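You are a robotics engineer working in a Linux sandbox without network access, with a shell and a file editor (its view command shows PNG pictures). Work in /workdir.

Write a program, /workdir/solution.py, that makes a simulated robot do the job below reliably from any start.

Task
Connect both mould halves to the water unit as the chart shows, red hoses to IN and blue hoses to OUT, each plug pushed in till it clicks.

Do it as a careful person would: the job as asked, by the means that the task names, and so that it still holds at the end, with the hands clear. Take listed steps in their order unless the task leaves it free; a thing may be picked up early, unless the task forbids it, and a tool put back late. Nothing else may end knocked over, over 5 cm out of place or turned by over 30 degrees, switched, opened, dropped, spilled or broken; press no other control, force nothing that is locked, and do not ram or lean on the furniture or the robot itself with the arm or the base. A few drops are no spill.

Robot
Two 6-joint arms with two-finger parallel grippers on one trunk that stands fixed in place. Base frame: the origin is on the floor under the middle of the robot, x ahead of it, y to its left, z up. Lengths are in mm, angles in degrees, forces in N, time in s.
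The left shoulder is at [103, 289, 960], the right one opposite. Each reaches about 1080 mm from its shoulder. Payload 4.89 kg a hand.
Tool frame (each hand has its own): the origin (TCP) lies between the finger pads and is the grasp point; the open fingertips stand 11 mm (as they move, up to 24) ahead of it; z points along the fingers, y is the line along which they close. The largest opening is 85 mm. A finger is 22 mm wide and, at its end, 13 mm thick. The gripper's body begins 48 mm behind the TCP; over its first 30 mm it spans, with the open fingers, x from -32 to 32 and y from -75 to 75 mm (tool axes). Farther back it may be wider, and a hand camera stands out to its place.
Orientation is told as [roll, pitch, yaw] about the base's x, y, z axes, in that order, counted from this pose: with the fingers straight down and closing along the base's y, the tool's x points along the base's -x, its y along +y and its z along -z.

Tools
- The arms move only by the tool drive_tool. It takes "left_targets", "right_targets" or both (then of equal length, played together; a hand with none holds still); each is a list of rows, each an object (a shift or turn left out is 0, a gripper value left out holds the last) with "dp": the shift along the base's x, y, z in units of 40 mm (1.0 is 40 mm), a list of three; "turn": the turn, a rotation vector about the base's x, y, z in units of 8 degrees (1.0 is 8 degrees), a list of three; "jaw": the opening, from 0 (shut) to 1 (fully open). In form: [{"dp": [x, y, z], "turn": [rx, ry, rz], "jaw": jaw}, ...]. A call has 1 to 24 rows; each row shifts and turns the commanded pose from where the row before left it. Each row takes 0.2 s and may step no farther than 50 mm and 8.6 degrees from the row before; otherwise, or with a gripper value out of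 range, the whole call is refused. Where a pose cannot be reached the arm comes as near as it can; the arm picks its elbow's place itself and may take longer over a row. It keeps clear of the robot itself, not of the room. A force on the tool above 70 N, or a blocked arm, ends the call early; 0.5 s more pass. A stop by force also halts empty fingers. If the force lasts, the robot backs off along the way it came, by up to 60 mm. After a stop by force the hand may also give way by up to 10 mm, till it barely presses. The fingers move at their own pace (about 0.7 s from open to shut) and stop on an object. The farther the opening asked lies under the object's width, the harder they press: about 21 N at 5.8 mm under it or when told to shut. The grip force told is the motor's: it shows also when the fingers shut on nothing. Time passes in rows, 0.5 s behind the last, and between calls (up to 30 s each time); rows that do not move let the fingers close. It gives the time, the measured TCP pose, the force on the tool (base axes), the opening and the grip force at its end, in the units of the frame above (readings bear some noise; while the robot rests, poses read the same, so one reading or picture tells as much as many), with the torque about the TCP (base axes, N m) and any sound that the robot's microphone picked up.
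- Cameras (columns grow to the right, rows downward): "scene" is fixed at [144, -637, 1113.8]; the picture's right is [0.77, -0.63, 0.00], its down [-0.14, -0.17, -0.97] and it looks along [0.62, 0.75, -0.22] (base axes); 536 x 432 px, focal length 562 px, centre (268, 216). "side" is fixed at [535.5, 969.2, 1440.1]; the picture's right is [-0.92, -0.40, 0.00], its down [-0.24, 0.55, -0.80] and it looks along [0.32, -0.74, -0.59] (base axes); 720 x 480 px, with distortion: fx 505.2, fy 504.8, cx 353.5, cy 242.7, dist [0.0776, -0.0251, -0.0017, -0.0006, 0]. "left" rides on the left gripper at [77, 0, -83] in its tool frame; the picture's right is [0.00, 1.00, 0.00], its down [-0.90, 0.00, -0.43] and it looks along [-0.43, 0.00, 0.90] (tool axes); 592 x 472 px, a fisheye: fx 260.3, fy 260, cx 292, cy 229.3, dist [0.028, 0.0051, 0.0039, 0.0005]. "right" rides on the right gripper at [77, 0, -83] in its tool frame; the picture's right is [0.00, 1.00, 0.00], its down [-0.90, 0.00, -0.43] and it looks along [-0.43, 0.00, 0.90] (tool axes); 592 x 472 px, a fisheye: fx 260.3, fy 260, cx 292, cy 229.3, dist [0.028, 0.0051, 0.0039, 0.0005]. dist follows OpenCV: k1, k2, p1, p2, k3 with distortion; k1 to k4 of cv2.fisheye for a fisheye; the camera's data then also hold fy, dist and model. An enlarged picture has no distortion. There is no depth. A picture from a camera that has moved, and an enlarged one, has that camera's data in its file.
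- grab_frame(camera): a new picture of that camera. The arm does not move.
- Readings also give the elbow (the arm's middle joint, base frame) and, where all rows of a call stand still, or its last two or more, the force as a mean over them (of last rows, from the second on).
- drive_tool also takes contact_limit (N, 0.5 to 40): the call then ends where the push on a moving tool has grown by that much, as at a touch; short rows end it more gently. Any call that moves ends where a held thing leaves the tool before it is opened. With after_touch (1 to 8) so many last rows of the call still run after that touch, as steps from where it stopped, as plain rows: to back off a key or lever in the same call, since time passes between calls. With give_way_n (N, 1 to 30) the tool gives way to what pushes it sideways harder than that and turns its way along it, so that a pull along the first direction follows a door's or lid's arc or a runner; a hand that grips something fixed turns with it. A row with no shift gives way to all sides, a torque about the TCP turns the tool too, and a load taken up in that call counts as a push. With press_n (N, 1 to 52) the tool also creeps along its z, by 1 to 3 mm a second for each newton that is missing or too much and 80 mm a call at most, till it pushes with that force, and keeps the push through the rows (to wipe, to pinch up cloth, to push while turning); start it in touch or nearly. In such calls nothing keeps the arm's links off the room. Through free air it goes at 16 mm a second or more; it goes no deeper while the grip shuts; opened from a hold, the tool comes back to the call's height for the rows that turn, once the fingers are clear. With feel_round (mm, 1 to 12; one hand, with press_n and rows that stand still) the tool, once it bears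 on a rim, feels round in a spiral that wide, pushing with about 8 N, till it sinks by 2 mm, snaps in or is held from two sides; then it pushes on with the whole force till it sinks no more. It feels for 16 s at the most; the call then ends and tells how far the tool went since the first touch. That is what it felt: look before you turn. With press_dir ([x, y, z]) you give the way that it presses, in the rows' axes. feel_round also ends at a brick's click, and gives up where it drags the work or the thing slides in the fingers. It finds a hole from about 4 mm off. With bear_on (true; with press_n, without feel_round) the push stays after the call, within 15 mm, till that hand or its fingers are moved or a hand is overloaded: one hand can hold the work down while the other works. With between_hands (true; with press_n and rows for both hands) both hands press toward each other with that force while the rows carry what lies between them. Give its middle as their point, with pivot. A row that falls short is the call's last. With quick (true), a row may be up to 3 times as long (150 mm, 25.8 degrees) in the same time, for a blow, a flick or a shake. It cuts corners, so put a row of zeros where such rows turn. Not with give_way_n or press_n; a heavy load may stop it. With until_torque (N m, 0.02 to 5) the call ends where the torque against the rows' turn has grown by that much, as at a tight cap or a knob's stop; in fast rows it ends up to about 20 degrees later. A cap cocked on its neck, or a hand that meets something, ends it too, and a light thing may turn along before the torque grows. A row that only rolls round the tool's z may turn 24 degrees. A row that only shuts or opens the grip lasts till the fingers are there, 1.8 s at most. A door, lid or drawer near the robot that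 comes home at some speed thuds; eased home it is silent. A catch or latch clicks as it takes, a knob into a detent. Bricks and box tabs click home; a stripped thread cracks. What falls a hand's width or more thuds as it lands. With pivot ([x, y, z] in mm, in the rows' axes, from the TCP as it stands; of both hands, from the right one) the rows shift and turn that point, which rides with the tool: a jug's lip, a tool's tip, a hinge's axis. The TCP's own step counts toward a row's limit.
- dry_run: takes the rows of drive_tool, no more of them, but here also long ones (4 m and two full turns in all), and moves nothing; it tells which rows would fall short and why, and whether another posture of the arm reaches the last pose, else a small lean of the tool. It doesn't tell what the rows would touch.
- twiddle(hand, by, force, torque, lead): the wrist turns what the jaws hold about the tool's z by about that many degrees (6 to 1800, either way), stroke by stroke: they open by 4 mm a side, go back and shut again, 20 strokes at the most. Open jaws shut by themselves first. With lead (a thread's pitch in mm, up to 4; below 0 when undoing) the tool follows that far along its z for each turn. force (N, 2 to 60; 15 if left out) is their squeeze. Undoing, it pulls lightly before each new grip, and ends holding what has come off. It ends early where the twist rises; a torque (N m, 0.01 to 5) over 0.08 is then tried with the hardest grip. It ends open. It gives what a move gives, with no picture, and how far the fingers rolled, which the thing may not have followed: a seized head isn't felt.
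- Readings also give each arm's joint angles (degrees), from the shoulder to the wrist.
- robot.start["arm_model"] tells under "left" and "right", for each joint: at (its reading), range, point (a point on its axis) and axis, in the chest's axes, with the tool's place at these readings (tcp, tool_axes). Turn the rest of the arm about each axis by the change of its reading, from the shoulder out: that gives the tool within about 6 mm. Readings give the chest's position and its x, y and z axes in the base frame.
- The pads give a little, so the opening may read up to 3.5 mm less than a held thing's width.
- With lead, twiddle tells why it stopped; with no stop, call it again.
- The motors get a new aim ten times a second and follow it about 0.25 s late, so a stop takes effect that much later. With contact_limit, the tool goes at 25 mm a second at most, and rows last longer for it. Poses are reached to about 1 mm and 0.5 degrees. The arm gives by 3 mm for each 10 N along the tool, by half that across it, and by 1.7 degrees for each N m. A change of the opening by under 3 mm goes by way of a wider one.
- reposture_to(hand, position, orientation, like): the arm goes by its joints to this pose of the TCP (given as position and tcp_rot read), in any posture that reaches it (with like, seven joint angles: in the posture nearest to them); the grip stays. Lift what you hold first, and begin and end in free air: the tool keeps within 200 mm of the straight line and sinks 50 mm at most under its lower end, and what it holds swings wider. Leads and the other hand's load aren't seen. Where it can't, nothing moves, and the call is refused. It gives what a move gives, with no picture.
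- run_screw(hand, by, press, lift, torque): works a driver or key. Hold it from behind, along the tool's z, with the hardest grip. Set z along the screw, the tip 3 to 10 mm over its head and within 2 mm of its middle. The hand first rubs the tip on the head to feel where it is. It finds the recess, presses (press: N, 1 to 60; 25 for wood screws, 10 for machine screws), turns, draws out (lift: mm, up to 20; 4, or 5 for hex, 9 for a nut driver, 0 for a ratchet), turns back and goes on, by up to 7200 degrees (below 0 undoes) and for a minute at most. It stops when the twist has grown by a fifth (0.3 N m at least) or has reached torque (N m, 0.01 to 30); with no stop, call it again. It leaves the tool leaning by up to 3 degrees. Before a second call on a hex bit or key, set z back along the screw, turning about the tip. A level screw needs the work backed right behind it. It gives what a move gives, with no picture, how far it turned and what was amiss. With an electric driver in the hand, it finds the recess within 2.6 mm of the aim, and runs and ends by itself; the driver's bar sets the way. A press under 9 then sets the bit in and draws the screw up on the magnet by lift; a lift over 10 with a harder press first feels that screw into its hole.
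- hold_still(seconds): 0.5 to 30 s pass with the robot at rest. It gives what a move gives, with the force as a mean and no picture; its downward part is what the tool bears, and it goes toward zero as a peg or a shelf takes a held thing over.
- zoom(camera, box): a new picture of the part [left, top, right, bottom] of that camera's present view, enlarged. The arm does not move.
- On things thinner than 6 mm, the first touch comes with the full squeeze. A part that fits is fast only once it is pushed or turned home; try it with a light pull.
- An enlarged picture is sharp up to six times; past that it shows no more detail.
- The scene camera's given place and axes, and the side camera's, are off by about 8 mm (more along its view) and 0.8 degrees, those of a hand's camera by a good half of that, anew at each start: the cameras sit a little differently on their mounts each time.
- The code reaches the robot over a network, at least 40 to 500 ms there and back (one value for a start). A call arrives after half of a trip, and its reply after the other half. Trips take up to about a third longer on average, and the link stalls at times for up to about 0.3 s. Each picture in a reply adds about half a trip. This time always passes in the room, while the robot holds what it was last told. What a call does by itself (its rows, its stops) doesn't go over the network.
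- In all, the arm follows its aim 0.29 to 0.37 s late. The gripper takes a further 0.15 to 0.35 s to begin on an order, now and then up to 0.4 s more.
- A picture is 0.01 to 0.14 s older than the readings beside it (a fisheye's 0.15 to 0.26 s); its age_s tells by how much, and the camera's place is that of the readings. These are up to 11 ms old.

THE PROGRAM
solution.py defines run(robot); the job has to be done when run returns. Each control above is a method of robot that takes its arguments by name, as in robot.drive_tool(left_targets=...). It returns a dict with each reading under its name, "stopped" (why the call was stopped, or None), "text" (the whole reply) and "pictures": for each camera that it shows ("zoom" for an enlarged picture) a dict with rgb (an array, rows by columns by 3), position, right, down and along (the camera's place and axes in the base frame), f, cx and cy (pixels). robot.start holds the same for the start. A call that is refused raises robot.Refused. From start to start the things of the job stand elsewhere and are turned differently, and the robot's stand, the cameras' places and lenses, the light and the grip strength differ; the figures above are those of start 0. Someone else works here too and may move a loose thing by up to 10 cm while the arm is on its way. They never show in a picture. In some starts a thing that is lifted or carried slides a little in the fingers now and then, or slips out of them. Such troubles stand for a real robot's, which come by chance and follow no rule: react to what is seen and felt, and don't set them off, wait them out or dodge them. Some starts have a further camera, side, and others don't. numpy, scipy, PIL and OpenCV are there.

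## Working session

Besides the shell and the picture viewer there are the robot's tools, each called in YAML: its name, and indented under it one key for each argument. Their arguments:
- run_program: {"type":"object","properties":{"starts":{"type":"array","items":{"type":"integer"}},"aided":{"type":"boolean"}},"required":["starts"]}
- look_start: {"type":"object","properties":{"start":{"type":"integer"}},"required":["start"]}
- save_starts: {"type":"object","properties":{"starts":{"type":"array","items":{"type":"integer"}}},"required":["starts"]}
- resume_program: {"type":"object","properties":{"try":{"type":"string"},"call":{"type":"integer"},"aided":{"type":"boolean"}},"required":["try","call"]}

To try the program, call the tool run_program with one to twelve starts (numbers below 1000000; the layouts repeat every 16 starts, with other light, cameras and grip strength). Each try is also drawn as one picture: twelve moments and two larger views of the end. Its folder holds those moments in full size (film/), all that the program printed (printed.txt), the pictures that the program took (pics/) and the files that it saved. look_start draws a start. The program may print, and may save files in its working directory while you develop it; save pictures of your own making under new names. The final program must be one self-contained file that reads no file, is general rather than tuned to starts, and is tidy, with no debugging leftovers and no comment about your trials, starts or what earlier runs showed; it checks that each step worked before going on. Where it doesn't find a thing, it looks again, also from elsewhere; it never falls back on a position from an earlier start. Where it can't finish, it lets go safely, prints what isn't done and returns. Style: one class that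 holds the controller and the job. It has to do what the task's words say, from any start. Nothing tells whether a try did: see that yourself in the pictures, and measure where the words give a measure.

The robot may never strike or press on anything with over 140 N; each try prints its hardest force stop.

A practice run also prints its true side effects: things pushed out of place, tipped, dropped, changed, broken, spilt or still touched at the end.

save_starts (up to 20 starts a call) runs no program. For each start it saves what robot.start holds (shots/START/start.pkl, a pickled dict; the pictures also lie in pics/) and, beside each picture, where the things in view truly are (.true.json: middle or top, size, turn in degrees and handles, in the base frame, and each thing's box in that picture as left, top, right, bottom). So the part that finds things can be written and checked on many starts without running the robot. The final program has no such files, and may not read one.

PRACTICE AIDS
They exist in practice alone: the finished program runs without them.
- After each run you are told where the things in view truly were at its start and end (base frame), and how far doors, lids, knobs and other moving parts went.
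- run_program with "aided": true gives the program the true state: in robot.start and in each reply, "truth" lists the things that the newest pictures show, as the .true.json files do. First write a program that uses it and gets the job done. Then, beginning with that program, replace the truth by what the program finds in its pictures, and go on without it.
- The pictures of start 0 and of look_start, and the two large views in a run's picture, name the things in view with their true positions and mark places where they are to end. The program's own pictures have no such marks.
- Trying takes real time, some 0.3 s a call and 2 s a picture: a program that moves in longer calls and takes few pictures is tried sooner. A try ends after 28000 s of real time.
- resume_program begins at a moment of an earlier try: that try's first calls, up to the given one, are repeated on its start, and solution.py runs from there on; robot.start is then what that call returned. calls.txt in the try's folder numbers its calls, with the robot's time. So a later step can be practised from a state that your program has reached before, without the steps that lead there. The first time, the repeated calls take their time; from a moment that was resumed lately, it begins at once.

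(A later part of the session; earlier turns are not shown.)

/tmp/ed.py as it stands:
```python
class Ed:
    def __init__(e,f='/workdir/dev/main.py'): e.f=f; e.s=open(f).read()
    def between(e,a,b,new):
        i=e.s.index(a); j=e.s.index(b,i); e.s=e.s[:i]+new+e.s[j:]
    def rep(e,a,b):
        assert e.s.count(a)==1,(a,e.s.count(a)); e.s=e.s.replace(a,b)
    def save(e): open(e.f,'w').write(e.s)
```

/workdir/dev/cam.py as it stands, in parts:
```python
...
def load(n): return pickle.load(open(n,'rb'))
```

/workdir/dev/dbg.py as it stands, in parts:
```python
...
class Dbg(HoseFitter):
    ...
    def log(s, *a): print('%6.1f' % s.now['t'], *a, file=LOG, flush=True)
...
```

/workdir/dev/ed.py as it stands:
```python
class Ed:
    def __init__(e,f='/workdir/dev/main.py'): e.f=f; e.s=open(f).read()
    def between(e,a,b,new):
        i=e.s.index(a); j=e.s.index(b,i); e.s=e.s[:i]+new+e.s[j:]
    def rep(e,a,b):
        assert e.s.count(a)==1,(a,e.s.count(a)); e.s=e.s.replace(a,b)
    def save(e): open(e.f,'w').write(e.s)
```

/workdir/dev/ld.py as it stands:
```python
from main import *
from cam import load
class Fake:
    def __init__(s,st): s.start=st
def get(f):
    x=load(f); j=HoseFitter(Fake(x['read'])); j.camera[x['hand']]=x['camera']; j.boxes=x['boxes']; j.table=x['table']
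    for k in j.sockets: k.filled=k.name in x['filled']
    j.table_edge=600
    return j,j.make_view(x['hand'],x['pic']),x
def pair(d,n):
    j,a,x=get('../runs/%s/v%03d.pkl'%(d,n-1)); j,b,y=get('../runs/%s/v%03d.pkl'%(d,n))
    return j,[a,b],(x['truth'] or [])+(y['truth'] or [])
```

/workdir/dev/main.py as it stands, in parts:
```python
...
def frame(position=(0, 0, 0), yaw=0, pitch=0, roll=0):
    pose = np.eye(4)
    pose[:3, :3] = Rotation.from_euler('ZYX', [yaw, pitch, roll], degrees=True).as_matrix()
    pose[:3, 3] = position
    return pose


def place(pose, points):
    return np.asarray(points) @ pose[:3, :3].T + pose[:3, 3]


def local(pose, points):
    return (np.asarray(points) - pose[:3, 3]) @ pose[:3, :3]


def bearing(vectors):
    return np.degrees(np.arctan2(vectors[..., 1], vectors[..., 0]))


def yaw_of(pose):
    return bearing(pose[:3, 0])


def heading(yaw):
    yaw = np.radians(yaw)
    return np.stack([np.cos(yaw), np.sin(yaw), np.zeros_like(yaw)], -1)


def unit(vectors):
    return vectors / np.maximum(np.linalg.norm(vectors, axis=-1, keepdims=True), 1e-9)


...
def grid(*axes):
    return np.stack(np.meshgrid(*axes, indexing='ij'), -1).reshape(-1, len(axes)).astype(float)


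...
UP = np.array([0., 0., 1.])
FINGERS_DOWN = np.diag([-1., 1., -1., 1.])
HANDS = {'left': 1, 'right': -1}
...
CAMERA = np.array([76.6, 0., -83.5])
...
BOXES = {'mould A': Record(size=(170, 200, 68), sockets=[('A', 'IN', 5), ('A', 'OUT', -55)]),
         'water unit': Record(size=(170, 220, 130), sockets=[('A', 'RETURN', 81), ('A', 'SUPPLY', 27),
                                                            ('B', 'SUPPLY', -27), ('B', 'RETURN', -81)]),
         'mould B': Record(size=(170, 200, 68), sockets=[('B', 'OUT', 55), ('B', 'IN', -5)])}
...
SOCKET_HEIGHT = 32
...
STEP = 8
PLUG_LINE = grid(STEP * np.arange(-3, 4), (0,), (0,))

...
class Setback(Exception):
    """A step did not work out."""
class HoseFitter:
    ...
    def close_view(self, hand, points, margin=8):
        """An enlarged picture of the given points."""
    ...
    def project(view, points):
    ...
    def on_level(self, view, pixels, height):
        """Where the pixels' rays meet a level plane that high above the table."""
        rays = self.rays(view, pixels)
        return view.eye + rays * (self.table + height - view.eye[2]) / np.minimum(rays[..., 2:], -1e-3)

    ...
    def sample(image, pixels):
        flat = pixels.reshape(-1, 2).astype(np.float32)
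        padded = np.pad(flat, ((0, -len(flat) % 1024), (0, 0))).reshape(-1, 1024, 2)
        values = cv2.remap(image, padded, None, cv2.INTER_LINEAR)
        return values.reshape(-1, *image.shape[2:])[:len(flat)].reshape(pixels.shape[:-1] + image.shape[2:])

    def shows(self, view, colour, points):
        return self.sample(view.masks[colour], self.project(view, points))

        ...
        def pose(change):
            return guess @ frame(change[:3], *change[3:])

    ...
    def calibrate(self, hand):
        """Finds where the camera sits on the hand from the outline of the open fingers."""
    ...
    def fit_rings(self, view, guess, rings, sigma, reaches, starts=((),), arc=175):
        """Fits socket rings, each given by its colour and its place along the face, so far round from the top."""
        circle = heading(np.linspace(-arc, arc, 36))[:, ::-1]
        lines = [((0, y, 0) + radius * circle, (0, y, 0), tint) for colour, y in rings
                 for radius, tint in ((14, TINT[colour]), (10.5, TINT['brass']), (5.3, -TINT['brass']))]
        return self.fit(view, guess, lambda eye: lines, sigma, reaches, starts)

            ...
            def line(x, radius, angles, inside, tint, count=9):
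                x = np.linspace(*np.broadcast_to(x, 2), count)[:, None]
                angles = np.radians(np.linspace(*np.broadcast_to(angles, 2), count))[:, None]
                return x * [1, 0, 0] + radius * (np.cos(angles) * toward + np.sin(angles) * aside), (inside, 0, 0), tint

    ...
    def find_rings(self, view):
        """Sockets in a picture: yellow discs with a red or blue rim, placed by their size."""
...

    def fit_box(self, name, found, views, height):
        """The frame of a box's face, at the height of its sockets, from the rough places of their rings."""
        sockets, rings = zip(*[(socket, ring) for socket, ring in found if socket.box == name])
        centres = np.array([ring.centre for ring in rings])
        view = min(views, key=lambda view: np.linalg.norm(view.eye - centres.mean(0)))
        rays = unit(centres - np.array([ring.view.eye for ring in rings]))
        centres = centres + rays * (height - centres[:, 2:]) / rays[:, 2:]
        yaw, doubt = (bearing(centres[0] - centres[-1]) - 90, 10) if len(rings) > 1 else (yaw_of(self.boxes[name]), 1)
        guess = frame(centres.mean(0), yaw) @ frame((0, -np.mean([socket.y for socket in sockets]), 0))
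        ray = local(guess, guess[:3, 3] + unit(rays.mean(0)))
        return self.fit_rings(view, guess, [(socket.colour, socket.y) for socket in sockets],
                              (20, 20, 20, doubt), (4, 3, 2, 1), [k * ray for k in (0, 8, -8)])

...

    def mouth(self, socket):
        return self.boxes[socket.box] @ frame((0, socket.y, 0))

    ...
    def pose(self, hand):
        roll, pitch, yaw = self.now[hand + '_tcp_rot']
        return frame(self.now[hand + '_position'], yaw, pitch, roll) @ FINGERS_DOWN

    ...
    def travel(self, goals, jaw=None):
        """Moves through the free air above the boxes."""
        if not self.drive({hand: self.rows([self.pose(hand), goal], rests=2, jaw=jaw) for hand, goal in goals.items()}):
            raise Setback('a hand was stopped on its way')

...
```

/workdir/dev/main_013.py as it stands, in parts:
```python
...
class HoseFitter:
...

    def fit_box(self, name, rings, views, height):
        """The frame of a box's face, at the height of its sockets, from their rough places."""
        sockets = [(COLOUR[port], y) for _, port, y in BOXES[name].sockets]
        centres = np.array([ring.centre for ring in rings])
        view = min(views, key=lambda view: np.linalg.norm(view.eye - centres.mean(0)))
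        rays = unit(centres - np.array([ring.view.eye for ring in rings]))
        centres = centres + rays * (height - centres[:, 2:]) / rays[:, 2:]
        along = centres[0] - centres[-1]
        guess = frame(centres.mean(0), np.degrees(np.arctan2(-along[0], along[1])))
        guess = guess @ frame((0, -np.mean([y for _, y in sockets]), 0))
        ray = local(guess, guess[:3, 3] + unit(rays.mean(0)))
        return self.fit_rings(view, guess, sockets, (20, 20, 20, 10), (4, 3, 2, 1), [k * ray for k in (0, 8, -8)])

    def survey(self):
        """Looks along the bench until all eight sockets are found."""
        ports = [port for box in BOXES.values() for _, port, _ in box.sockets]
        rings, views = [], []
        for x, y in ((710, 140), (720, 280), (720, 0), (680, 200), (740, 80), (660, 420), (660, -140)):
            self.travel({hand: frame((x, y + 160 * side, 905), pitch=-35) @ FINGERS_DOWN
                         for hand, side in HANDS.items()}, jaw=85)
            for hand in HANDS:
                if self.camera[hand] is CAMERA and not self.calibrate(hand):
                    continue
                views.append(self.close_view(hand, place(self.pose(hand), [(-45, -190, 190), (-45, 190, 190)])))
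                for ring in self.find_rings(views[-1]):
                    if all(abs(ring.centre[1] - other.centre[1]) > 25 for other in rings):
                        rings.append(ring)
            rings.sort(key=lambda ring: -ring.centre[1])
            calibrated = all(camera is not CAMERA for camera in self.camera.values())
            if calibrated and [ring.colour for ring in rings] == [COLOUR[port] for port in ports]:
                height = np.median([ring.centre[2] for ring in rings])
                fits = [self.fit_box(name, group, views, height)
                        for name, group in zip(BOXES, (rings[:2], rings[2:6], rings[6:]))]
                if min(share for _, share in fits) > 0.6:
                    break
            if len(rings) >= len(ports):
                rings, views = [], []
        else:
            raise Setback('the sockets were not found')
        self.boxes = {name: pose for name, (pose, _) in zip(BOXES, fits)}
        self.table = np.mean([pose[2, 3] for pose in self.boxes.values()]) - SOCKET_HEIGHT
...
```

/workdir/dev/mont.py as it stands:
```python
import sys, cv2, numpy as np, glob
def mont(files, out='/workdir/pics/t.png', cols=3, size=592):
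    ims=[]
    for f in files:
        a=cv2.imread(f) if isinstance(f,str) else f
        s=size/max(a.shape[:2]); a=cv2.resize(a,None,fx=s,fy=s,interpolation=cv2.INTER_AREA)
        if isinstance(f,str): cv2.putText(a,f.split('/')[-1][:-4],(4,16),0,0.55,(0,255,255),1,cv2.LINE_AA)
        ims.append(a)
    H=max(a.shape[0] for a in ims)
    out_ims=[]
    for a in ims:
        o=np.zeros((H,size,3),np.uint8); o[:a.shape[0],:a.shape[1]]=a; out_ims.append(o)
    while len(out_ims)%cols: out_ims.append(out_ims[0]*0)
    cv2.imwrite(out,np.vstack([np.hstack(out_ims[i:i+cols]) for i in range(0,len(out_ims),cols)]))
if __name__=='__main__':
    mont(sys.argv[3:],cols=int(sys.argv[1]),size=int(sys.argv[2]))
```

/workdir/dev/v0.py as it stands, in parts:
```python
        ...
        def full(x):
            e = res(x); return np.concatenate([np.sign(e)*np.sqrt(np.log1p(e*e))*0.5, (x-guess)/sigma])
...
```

```bash
cd /workdir/dev; python3 - <<'E'
from ed import Ed
e=Ed()
e.between('    def clutter(self, view','    @staticmethod\n    def finger_room','''    def locate_pixels(self, view):
        """Places a view's coloured pixels: on the table, or higher where the views from above agree on that."""
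        view.places = {}
        for colour, mask in view.masks.items():
            pixels = np.argwhere(mask > 0.6)[:, ::-1]
            points = np.array([self.on_level(view, pixels, height) for height in HEIGHTS])
            support = np.mean([self.sample(cv2.GaussianBlur(other.masks[colour], (0, 0), 1), self.project(other, points))
                               for other in self.overview if other is not view], 0)
            best = np.argmax(support - 0.008 * HEIGHTS[:, None], 0)
            view.places[colour] = points[0], points[best, np.arange(len(best))]

    def clutter(self, view, colour, line, radius):
        """The places (x, y) of all hoses and plugs but the one of that colour that lies along the line."""
        own = cKDTree(self.on_level(view, self.project(view, line), HEIGHTS[0]))
        places = [np.zeros((1, 3))]
        for name, (low, points) in view.places.items():
            if name in (colour, 'brass'):
                slant = -unit(low - view.eye)[:, 2].clip(max=-0.4)
                points = points[own.query(low)[0] > radius / slant + 3]
            places.append(points)
        return np.vstack(places)[:, :2]

''')
e.rep("STEP = 8\n","STEP = 8\nHEIGHTS = np.arange(6, 40, 3)\n")
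e.save()
E
cat > t9.py <<'E'
import sys,re
from ld import *
from mont import mont
def draw(j,view,c,title,span=130):
    S=2.4; n=int(2*span*S); im=np.full((n,n,3),255,np.uint8)
    px=lambda P:np.round(np.stack([(c[1]-P[...,1]+span)*S,(c[0]-P[...,0]+span)*S],-1)).astype(int)
    def put(P,col,r=0):
        q=px(P); ok=np.all((q>=2)&(q<n-2),1); q=q[ok]; col=np.broadcast_to(col,(len(P),3))[ok]
        for dx in range(-r,r+1):
            for dy in range(-r,r+1): im[q[:,1]+dy,q[:,0]+dx]=col
    for name,(low,pts) in view.places.items(): put(low,(215,215,215),1)
    for name,(low,pts) in view.places.items():
        h=np.clip((pts[:,2]-j.table-6)/33*255,0,255).astype(np.uint8)
        if len(h): put(pts,cv2.applyColorMap(h[:,None],cv2.COLORMAP_JET)[:,0],1)
    cv2.putText(im,title,(4,18),0,0.6,(0,0,0),1)
    return im
ims=[]
for a in sys.argv[1:]:
    d,n=a.split(':'); n=int(n)
    j,views,truth=pair(d,n); j.overview=views
    _,hv,x=get('../runs/%s/v%03d.pkl'%(d,n+1))
    c=hv.tool[:3,3]
    for v,t in zip(views+[hv],'LRH'):
        j.locate_pixels(v); ims.append(draw(j,v,c,a+t))
mont(ims,cols=6,size=325)
E
python3 t9.py 016_start1:28 016_start3:25 016_start6:24 016_start8:32 016_start7:35 016_start13:38
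```

```text
Traceback (most recent call last):
  File "/workdir/dev/t9.py", line 24, in <module>
    j.locate_pixels(v); ims.append(draw(j,v,c,a+t))
    ~~~~~~~~~~~~~~~^^^
  File "/workdir/dev/main.py", line 600, in locate_pixels
    support = np.mean([self.sample(cv2.GaussianBlur(other.masks[colour], (0, 0), 1), self.project(other, points))
                       ~~~~~~~~~~~^^^^^^^^^^^^^^^^^^^^^^^^^^^^^^^^^^^^^^^^^^^^^^^^^^^^^^^^^^^^^^^^^^^^^^^^^^^^^^^
  File "/workdir/dev/main.py", line 199, in sample
    values = cv2.remap(image, padded, None, cv2.INTER_LINEAR)
cv2.error: OpenCV(4.12.0) /io/opencv/modules/imgproc/src/imgwarp.cpp:1703: error: (-215:Assertion failed) !_map1.empty() in function 'remap'
```

View /workdir/pics/t.png

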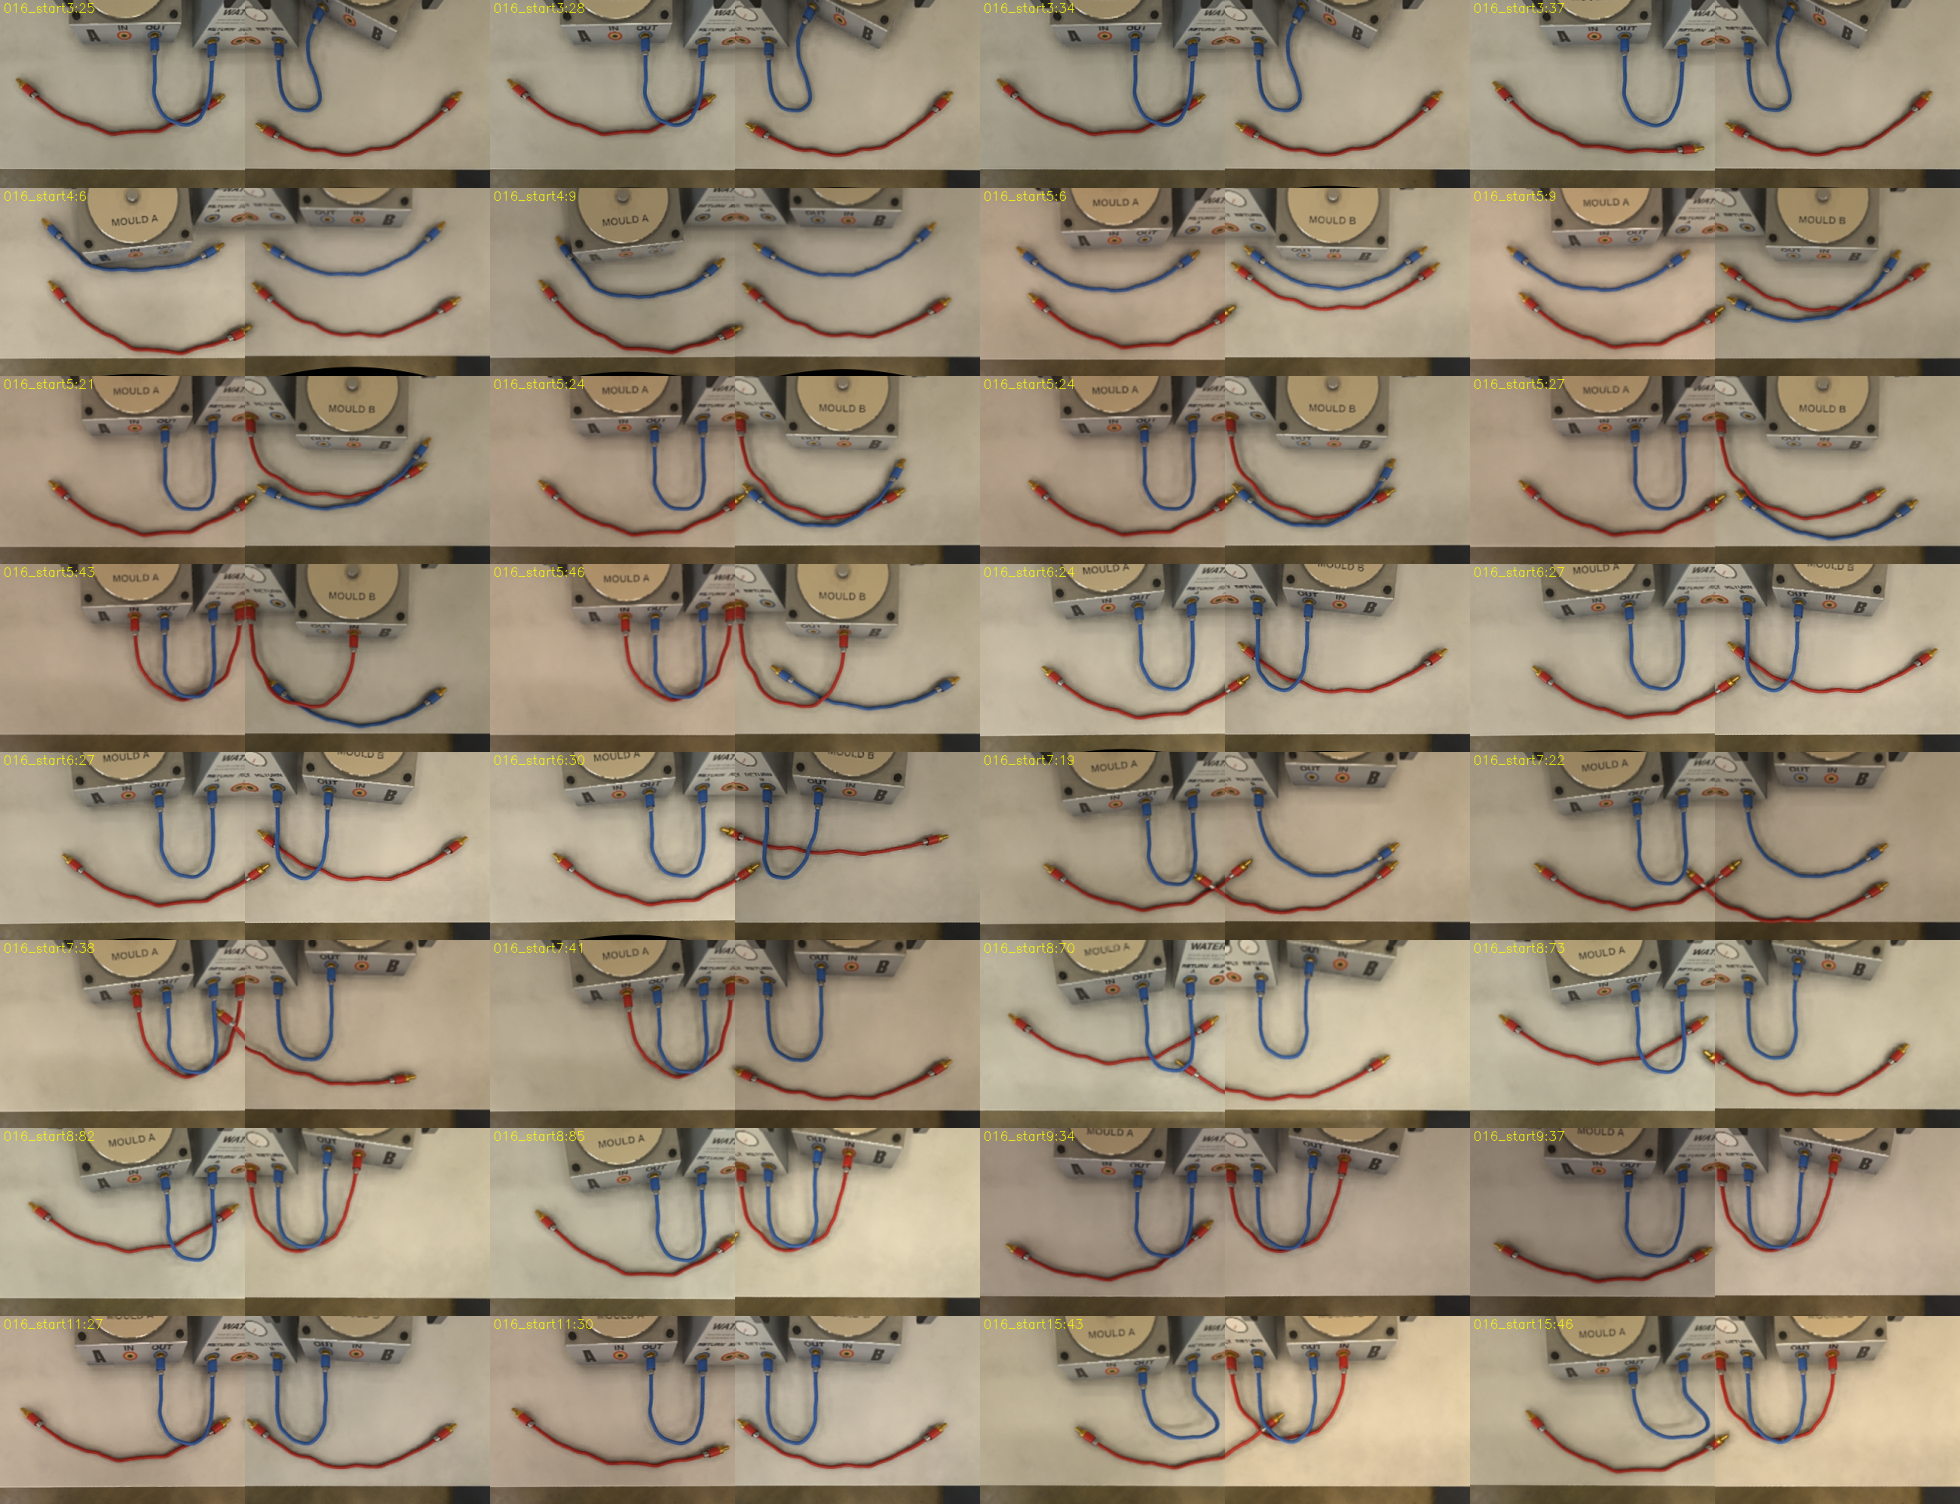

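```bash
cd /workdir/dev; python3 - <<'E'
from ed import Ed
e=Ed()
e.rep("((0, -len(flat) % 1024), (0, 0))","((0, 1024 - len(flat) % 1024), (0, 0))")
e.save()
E
python3 t9.py 016_start1:28 016_start3:25 016_start6:24 016_start8:32 016_start7:35 016_start13:38 && echo ok
```

```text
ok
```

View /workdir/pics/t.png

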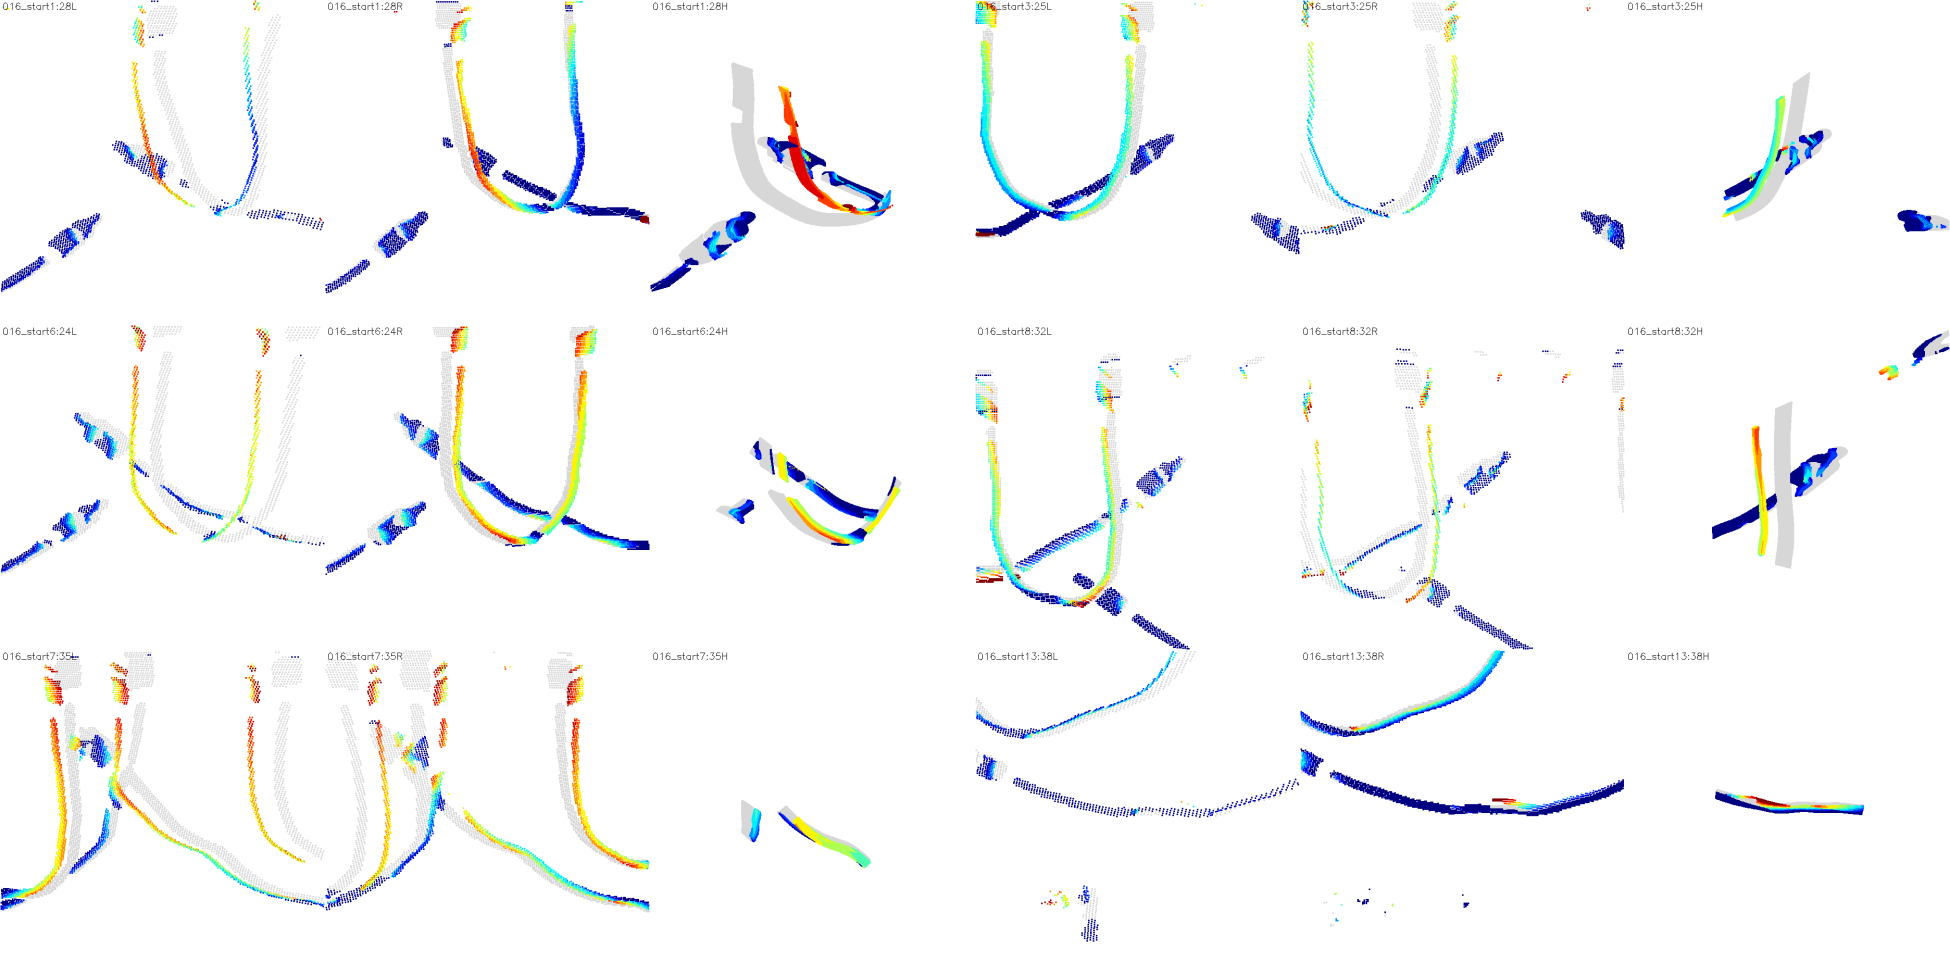

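```bash
cd /workdir/dev; python3 - <<'E'
from ed import Ed
e=Ed()
e.rep("            best = np.argmax(support - 0.008 * HEIGHTS[:, None], 0)\n","            best = np.argmax(support >= 0.9 * support.max(0) - 0.08, 0)\n")
e.save()
E
python3 t9.py 016_start1:28 016_start3:25 016_start6:24 016_start8:32 016_start7:35 016_start13:38 && python3 -c "
import cv2; i=cv2.imread('../pics/t.png'); cv2.imwrite('../pics/t.png',cv2.resize(i,None,fx=.75,fy=.75,interpolation=cv2.INTER_AREA))"; cat t8.py; ls ../runs/016_start1/v0[6-9]*.pkl | wc -l; grep -n 'SETBACK' ../runs/016_start1/log.txt | sed -n 9,14p | cut -c1-150;  grep -A3 'socket is not' ../runs/016_start1/log.txt | grep -v drv | head; grep 'jobs' ../runs/016_start1/log.txt | cut -c1-20 | tr '\n' ' '
```

```text
import re,glob
from ld import *
import ast
n=bad=0
for d in sorted(glob.glob('../runs/013_*')):
    L=open(d+'/log.txt').read().splitlines(); colour=None
    for i,l in enumerate(L):
        m=re.search(r'CHOSE (\w+)',l)
        if m: colour=COLOUR[m[1]]
        m=re.search(r'hover v(\d+) q (\S+) .* at (\[.*?\])',l)
        if m and float(m[2])>0.55:
            j,v,x=get('%s/v%s.pkl'%(d,m[1])); a=ast.literal_eval(m[3]); pose=frame(a[:3],a[3],a[4] if abs(a[4])>4.6 else 0)
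            g=j.plan_grasp(pose,colour,TO_CONNECT,v,0); was='no room' not in L[i+1]; n+=1
            if g.usable!=was or g.usable and g.merit<18: print(d[-7:],m[1],'was',was,'now',g.usable,'merit %.1f room %.1f'%(g.merit,j.hand_room(g.tool,g.opening)))
            if n==1: print(np.round(np.linalg.inv(g.spot)@g.tool,2), np.round(frame((6,0,0))@GRIP,2))
print(n)
40
190: 490.8  SETBACK Setback('the hand met something or lost the plug')
199: 522.8  SETBACK Setback('the hose is no longer where it was seen')
206: 550.0  SETBACK Setback('the hose is no longer where it was seen')
234: 644.7  SETBACK Setback('the socket is not where it was seen')
256: 725.6  SETBACK Setback('the socket is not where it was seen')
286: 833.6  SETBACK Setback('there is no room for the fingers')
 644.7  SETBACK Setback('the socket is not where it was seen')
--
 725.6  SETBACK Setback('the socket is not where it was seen')
--
 871.8  SETBACK Setback('the socket is not where it was seen')
--
 947.9  SETBACK Setback('the socket is not where it was seen')
--
1030.7  SETBACK Setback('the socket is not where it was seen')
--
   7.6 jobs v006 SUP   62.2 jobs v012 SUP  113.2 jobs v016 SUP  169.3 jobs v022 SUP  225.7 jobs v028 SUP  277.1 jobs v034 SUP  304.0 jobs v039 SUP  331.3 jobs v044 SUP  359.3 jobs v049 SUP  387.1 jobs v054 SUP  413.4 jobs v059 SUP  440.2 jobs v064 SUP  468.2 jobs v069 SUP  509.9 jobs v074 SUP  536.2 jobs v079 SUP  563.4 jobs v084 SUP  612.4 jobs v089 SUP  698.8 jobs v107 SUP  774.2 jobs v125 SUP  816.7 jobs v128 SUP  840.2 jobs v131 SUP  920.2 jobs v149 SUP 1001.3 jobs v167 SUP 1083.9 jobs v185 SUP 1164.3 jobs v203 SUP 1246.5 jobs v221 SUP 1322.7 jobs v239 SUP 1347.9 jobs v242 SUP 1392.8 jobs v247 SUP 1414.0 jobs v250 SUP 1437.8 jobs v253 SUP 1461.8 jobs v256 SUP 
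```

View /workdir/pics/t.png

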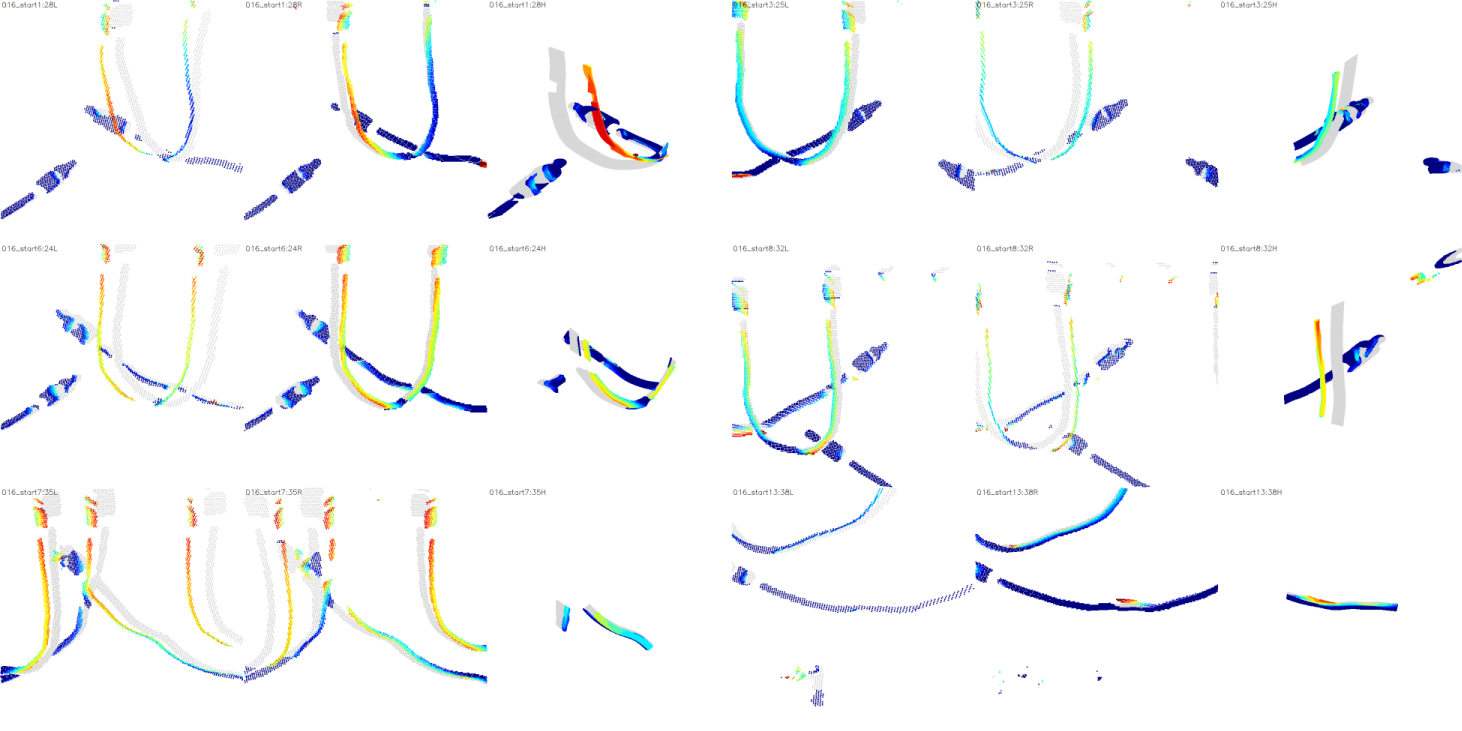

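```bash
cd /workdir/dev; python3 - <<'E'
from ed import Ed
e=Ed()
e.between('    def fit_box(self','    def mouth(self','''    def fit_box(self, name, rings, views, height):
        """The frame of a box's face, at the height of its sockets, from the rough places of all eight rings."""
        sockets, rings = zip(*[(socket, ring) for socket, ring in zip(self.sockets, rings) if socket.box == name])
        centres = np.array([ring.centre for ring in rings])
        view = min(views, key=lambda view: np.linalg.norm(view.eye - centres.mean(0)))
        rays = unit(centres - np.array([ring.view.eye for ring in rings]))
        centres = centres + rays * (height - centres[:, 2:]) / rays[:, 2:]
        guess = frame(centres.mean(0), bearing(centres[0] - centres[-1]) - 90)
        guess = guess @ frame((0, -np.mean([socket.y for socket in sockets]), 0))
        ray = local(guess, guess[:3, 3] + unit(rays.mean(0)))
        return self.fit_rings(view, guess, [(socket.colour, socket.y) for socket in sockets],
                              (20, 20, 20, 10), (4, 3, 2, 1), [k * ray for k in (0, 8, -8)])

    def face_views(self, x, y):
        """Pictures of the boxes' faces from both hands."""
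        self.travel({hand: frame((x, y + 160 * side, 905), pitch=-35) @ FINGERS_DOWN
                     for hand, side in HANDS.items()}, jaw=85)
        return [self.close_view(hand, place(self.pose(hand), [(-45, -190, 190), (-45, 190, 190)]))
                for hand in HANDS if self.camera[hand] is not CAMERA or self.calibrate(hand)]

    def find_boxes(self):
        """Looks along the bench until all sockets are found, and places the boxes by them."""
        rings, views = [], []
        for x, y in ((710, 140), (720, 280), (720, 0), (680, 200), (740, 80), (660, 420), (660, -140)):
            for view in self.face_views(x, y):
                views.append(view)
                for ring in self.find_rings(view):
                    if all(abs(ring.centre[1] - known.centre[1]) > 25 for known in rings):
                        rings.append(ring)
            rings.sort(key=lambda ring: -ring.centre[1])
            calibrated = all(camera is not CAMERA for camera in self.camera.values())
            if calibrated and [ring.colour for ring in rings] == [socket.colour for socket in self.sockets]:
                height = np.median([ring.centre[2] for ring in rings])
                fits = {name: self.fit_box(name, rings, views, height) for name in BOXES}
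                if min(share for _, share in fits.values()) > 0.6:
                    self.boxes = {name: pose for name, (pose, _) in fits.items()}
                    self.table = np.mean([pose[2, 3] for pose in self.boxes.values()]) - SOCKET_HEIGHT
                    return
            if len(rings) >= len(self.sockets):
                rings, views = [], []
        raise Setback('the sockets were not found')

    def socket_scores(self, views, socket, faces):
        """For each face (x, y, z, yaw) of its box: how well a socket shows empty, and how well with a plug in it."""
        ahead, aside = heading(faces[:, 3:]), heading(faces[:, 3:] + 90)

        def share(colour, points):
            x, y, z = points.T[..., None]
            points = faces[:, None, :3] + x * ahead + (y + socket.y) * aside + z * UP
            return np.max([self.shows(view, colour, points).mean(1) for view in views], 0)

        arc = heading(np.linspace(-90, 90, 5))[:, ::-1]
        rim = share(socket.colour, 12.3 * arc) * share('brass', 8.5 * arc)
        return np.sqrt([rim * share('brass', -8 * arc[1:4]), rim * share(socket.colour, SLEEVE)])

    def follow_boxes(self):
        """Looks whether the boxes still stand where they stood and hold their plugs; finds those that have moved."""
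        views = self.face_views(*self.boxes['water unit'][:2, 3] - (160, 0))
        for name, face in self.boxes.items():
            sockets = [socket for socket in self.sockets if socket.box == name]
            best = old = np.append(face[:3, 3], yaw_of(face))
            for shifts, turns in ((np.arange(-108, 109, 3), np.arange(-32, 33, 4)), [np.arange(-4, 5)] * 2):
                tries = best + grid(shifts, shifts, (0,), turns)
                scores = np.array([self.socket_scores(views, socket, tries) for socket in sockets])
                merits = scores.max(1).mean(0) - 0.002 * np.linalg.norm(tries - old, axis=1)
                best = tries[merits.argmax()]
            if merits.max() > 0.3:
                if np.linalg.norm(best - old) > 5:
                    self.boxes[name] = frame(best[:3], best[3])
                for socket, (empty, full) in zip(sockets, scores[..., merits.argmax()]):
                    if empty > max(2 * full, 0.4):
                        socket.filled = socket.latched = False

''')
e.rep("PLUG_LINE = grid","SLEEVE = grid((-27, -21, -15), (-4, 4), (5,))\nPLUG_LINE = grid")
e.save()
E
cat > t10.py <<'E'
import sys,time,re
from ld import *
class J(HoseFitter):
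    def face_views(s,x,y): return s.V
rng=np.random.default_rng(0)
def test(d,n,pert):
    j,views,truth=pair(d,n); j.__class__=J; j.V=views
    if not j.boxes:
        k,_,_=pair(d,n+2); j.boxes=k.boxes; j.table=k.table
    T={}
    for name,f in j.boxes.items():
        c=place(f,(85,0,0)); t=min([t for t in truth if t['name'] in('mould half','water unit')],key=lambda t:np.linalg.norm(np.array(t['centre'][:2])-c[:2]))
        T[name]=frame((*t['centre'][:2],772),t['yaw']+90)@frame((-85,0,0))
    if pert:
        for name in j.boxes:
            a=rng.uniform(0,360); j.boxes[name]=frame(heading(a)*rng.uniform(0,100))@j.boxes[name]@frame(yaw=rng.uniform(-25,25))
    for s in j.sockets: s.filled=True
    t=time.time(); j.follow_boxes()
    print(d,n,'%.1fs'%(time.time()-t),[np.round([*local(T[k],f[:3,3])[:2],yaw_of(f)-yaw_of(T[k])]).tolist() for k,f in j.boxes.items()],''.join('x' if s.filled else 'o' for s in j.sockets),
      [np.round(j.socket_scores(views,s,np.append(j.boxes[s.box][:3,3],yaw_of(j.boxes[s.box]))[None])[:,0]*10).astype(int).tolist() for s in j.sockets])
for p in (0,1,1): test('016_start1',93,p)
for s in (3,4,5,6,7,8,9,11,12,13,15):
    d='016_start%d'%s; n=int(re.search(r'survey (\d+)',open('../runs/%s/log.txt'%d).read())[1])
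    if n==4:
        class P: pass
        import ld
        op=ld.pair
        def pair(d,n):
            if n!=4: return op(d,n)
            k,_,_=op(d,6)
            vs=[];tr=[]
            for i in (2,4):
                j,v,x=get('../runs/%s/v%03d.pkl'%(d,i)); vs.append(v); tr+=x['truth']
            return k,vs,tr
        test(d,4,1)
E
python3 t10.py; python3 - <<'E'
import sys; sys.path.insert(0,'/workdir/dev')
from cam import load
from mont import mont
mont([load('/workdir/runs/016_start1/v%03d.pkl'%n)['pic']['rgb'][...,::-1].copy() for n in (92,93)],cols=2,size=560)
E
```

```text
016_start1 93 9.2s [[-1.0, -2.0, -0.0], [3.0, -0.0, 1.0], [-2.0, 0.0, -0.0]] xxxooxxo [[10, 6], [0, 8], [0, 8], [10, 4], [9, 4], [9, 5], [0, 4], [8, 4]]
016_start1 93 6.7s [[-4.0, -1.0, -0.0], [1.0, 0.0, 0.0], [-2.0, 1.0, -1.0]] xxxoxoxo [[10, 5], [0, 9], [0, 8], [10, 4], [10, 5], [9, 0], [0, 7], [10, 4]]
016_start1 93 6.2s [[-3.0, -1.0, 1.0], [1.0, 0.0, -0.0], [-2.0, 1.0, -0.0]] xxxoxoxo [[10, 5], [0, 9], [0, 8], [10, 4], [10, 5], [9, 0], [0, 7], [10, 5]]
016_start3 4 5.5s [[1.0, -1.0, 0.0], [0.0, -1.0, 0.0], [-2.0, -2.0, -1.0]] xxoxooxx [[10, 5], [10, 5], [8, 4], [9, 5], [10, 5], [8, 2], [6, 3], [9, 5]]
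016_start4 4 5.8s [[-0.0, 0.0, 1.0], [-0.0, -0.0, 1.0], [-1.0, -1.0, 1.0]] oxxoooxx [[10, 5], [10, 6], [9, 5], [10, 4], [10, 4], [8, 4], [7, 5], [9, 5]]
016_start5 4 5.1s [[-2.0, 1.0, 0.0], [0.0, 1.0, -0.0], [-2.0, 1.0, 0.0]] xooooxxo [[10, 5], [9, 4], [9, 4], [10, 4], [10, 4], [8, 5], [9, 5], [10, 0]]
016_start6 4 5.0s [[-2.0, -1.0, -0.0], [-3.0, -2.0, 3.0], [-1.0, 0.0, 1.0]] ooooxxxx [[10, 4], [10, 4], [9, 4], [10, 5], [10, 5], [9, 5], [9, 6], [10, 6]]
016_start7 4 5.4s [[-3.0, 2.0, -1.0], [-3.0, 0.0, 1.0], [-2.0, 0.0, 0.0]] ooxxoxox [[10, 5], [9, 4], [9, 5], [10, 5], [10, 5], [9, 5], [8, 4], [10, 6]]
016_start8 4 6.4s [[3.0, -0.0, 1.0], [-1.0, 1.0, -1.0], [-0.0, -1.0, 0.0]] xoooxxoo [[10, 6], [9, 4], [9, 4], [9, 4], [9, 5], [8, 5], [7, 4], [10, 4]]
016_start9 4 6.1s [[-0.0, -1.0, -1.0], [0.0, -1.0, -1.0], [3.0, -2.0, 0.0]] oxooxxox [[10, 4], [9, 5], [9, 5], [10, 4], [9, 5], [8, 5], [8, 4], [10, 5]]
016_start11 4 7.0s [[1.0, -0.0, 0.0], [-1.0, 1.0, -1.0], [-2.0, 3.0, -1.0]] xxxoxoxx [[10, 6], [9, 5], [9, 5], [10, 5], [10, 6], [5, 2], [9, 5], [10, 6]]
016_start12 4 5.9s [[-2.0, -2.0, -1.0], [-3.0, -2.0, 1.0], [0.0, -2.0, 1.0]] xxoxoxox [[10, 6], [9, 5], [9, 4], [10, 5], [10, 4], [9, 5], [9, 4], [10, 6]]
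016_start13 4 7.0s [[-2.0, -0.0, 0.0], [-1.0, -2.0, 1.0], [-2.0, 0.0, 0.0]] xxxoooxo [[10, 6], [10, 5], [9, 6], [10, 4], [10, 4], [6, 3], [7, 4], [10, 4]]
016_start15 4 5.8s [[-1.0, 1.0, -0.0], [-2.0, -2.0, 2.0], [-2.0, 1.0, -1.0]] xooxooxx [[10, 5], [9, 4], [8, 2], [10, 5], [10, 5], [9, 4], [9, 5], [10, 5]]
```

View /workdir/pics/t.png

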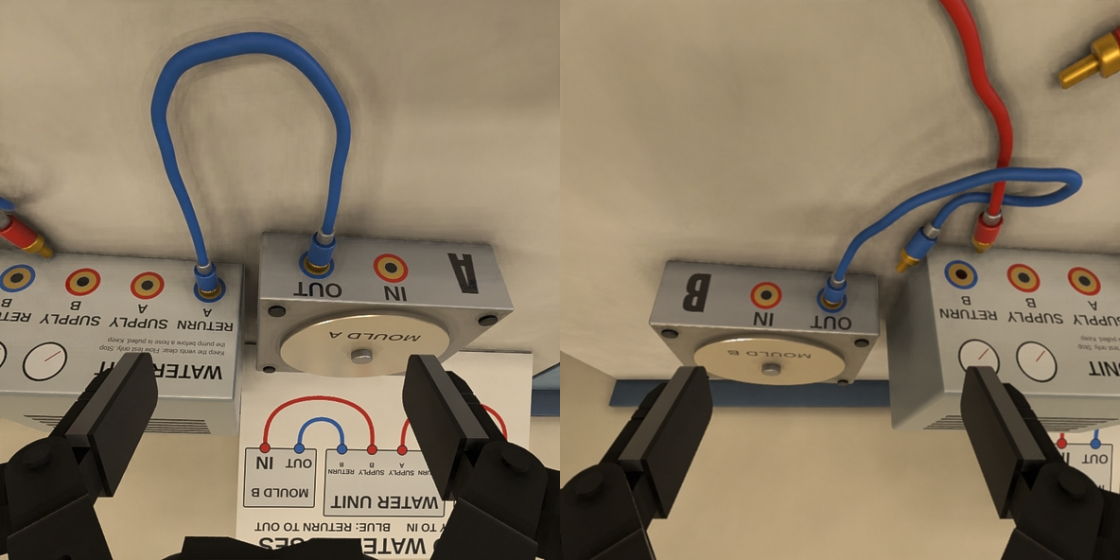

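```bash
cd /workdir; awk '$1>=440 && $1<=500' runs/016_start1/log.txt | cut -c1-250 | grep -v jobs | tail -32; python3 - <<'E'
import sys; sys.path.insert(0,'/workdir/dev')
from cam import load
for n in range(60,92,1):
    x=load('/workdir/runs/016_start1/v%03d.pkl'%n)
    print(n,x['read']['t'],[(t['centre']) for t in x['truth'] if t['name']=='blue hose plug' and -20<t['centre'][1]<130],end=';')
E
```

```text
 440.2  SHIFT [-78.8, 11.8, 0.0] -55.0
 440.2 CHOSE left blue way H at [705.7, 230.1] yaw -9 lean [0.0, 0.0] open 17 room 75.3 merit 26.0 True
 454.4    drv l 4 15 [706.4, 229.4, 810.5] [0.0, 0.3, -9.2] F [0.3, -0.3, 0.0] w 17.8 0.2 
 454.4  regrasp v065 way H at [707.1, 239.0] yaw -12 lean [0.0, 0.0] open 17 room 71.0 merit 14.0 False
 454.4  SETBACK Setback('there is no room for the fingers')
 456.8    drv l 1 25 [698.7, 228.7, 838.2] [0.0, 0.3, -9.2] F [-0.5, -0.2, 0.3] w 17.8 0.1 
 458.4    drv l 4  [698.4, 229.5, 927.3] [0.0, 0.3, -9.2] F [0.8, -0.3, -0.7] w 17.8 0.0 
 468.2  SHIFT [-83.6, -22.6, 0.0] -55.0
 468.2 CHOSE left blue way H at [730.0, 229.5] yaw -1 lean [0.0, 0.0] open 17 room 56.0 merit 26.0 True
 480.9    drv l 4 15 [729.8, 227.1, 814.2] [-0.2, 0.3, -1.2] F [1.1, 0.6, 1.1] w 17.4 0.0 
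 480.9  regrasp v070 way H at [730.2, 237.8] yaw -3 lean [0.0, 0.0] open 17 room 53.3 merit 26.0 True
 484.1    drv l 3 8 [730.4, 237.0, 771.5] [0.2, -0.1, -2.9] F [0.3, -0.2, -0.8] w 17.4 0.1 
 487.0    drv l 8 4 [731.3, 236.0, 765.9] [0.2, 0.0, -2.9] F [0.0, 0.4, 0.1] w 17.4 0.1 
 488.6    drv l 2  [731.4, 236.0, 765.8] [0.2, -0.1, -2.9] F [0.7, 0.3, 0.0] w 6.7 5.9 
 490.8    drv l 9 15 [728.1, 234.8, 788.2] [0.1, -0.4, -6.9] F [-0.8, 0.5, -0.2] w 6.7 6.6 stopped in row 3 (left hand): the force on the tool changed by as much as was asked; the c
 490.8  SETBACK Setback('the hand met something or lost the plug')
 495.2    drv l 18 4 [727.6, 234.0, 763.8] [0.1, -0.5, -6.9] F [-2.1, 0.5, 0.2] w 6.7 5.0 stopped in row 18 (left hand): the force on the tool changed by as much as was asked; the 
 496.8    drv l 2  [728.7, 234.3, 764.8] [0.1, -0.5, -6.9] F [0.2, 0.4, -0.2] w 17.0 0.1 
 498.8    drv l 1 25 [720.1, 234.2, 795.8] [0.1, -0.5, -6.9] F [-0.2, 0.4, -0.5] w 17.0 0.0 
60 427.1 [[834.0, 75.0, 771.0]];61 434.5 [[834.0, 75.0, 771.0]];62 434.5 [[834.0, 75.0, 771.0]];63 440.2 [[834.0, 75.0, 771.0]];64 440.2 [[834.0, 75.0, 771.0]];65 454.4 [[834.0, 75.0, 771.0]];66 461.8 [[834.0, 75.0, 771.0]];67 461.8 [[834.0, 75.0, 771.0]];68 468.2 [[834.0, 75.0, 771.0]];69 468.2 [[834.0, 75.0, 771.0]];70 480.9 [[834.0, 75.0, 771.0]];71 504.2 [[834.0, 75.0, 771.0]];72 504.2 [[834.0, 75.0, 771.0]];73 509.9 [[834.0, 75.0, 771.0]];74 509.9 [[834.0, 75.0, 771.0]];75 522.8 [[834.0, 75.0, 771.0]];76 530.1 [[834.0, 75.0, 771.0]];77 530.1 [[834.0, 75.0, 771.0]];78 536.2 [[834.0, 75.0, 771.0]];79 536.2 [[834.0, 75.0, 771.0]];80 550.0 [[834.0, 75.0, 771.0]];81 557.3 [[834.0, 75.0, 771.0]];82 557.3 [[834.0, 75.0, 771.0]];83 563.4 [[834.0, 75.0, 771.0]];84 563.4 [[834.0, 75.0, 771.0]];85 580.3 [[834.0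, 75.0, 771.0]];86 606.1 [[834.0, 75.0, 771.0]];87 606.1 [[834.0, 75.0, 771.0]];88 612.4 [[834.0, 75.0, 771.0]];89 612.4 [[834.0, 75.0, 771.0]];90 625.6 [[834.0, 75.0, 771.0]];91 644.7 [[834.0, 76.0, 771.0]];
```

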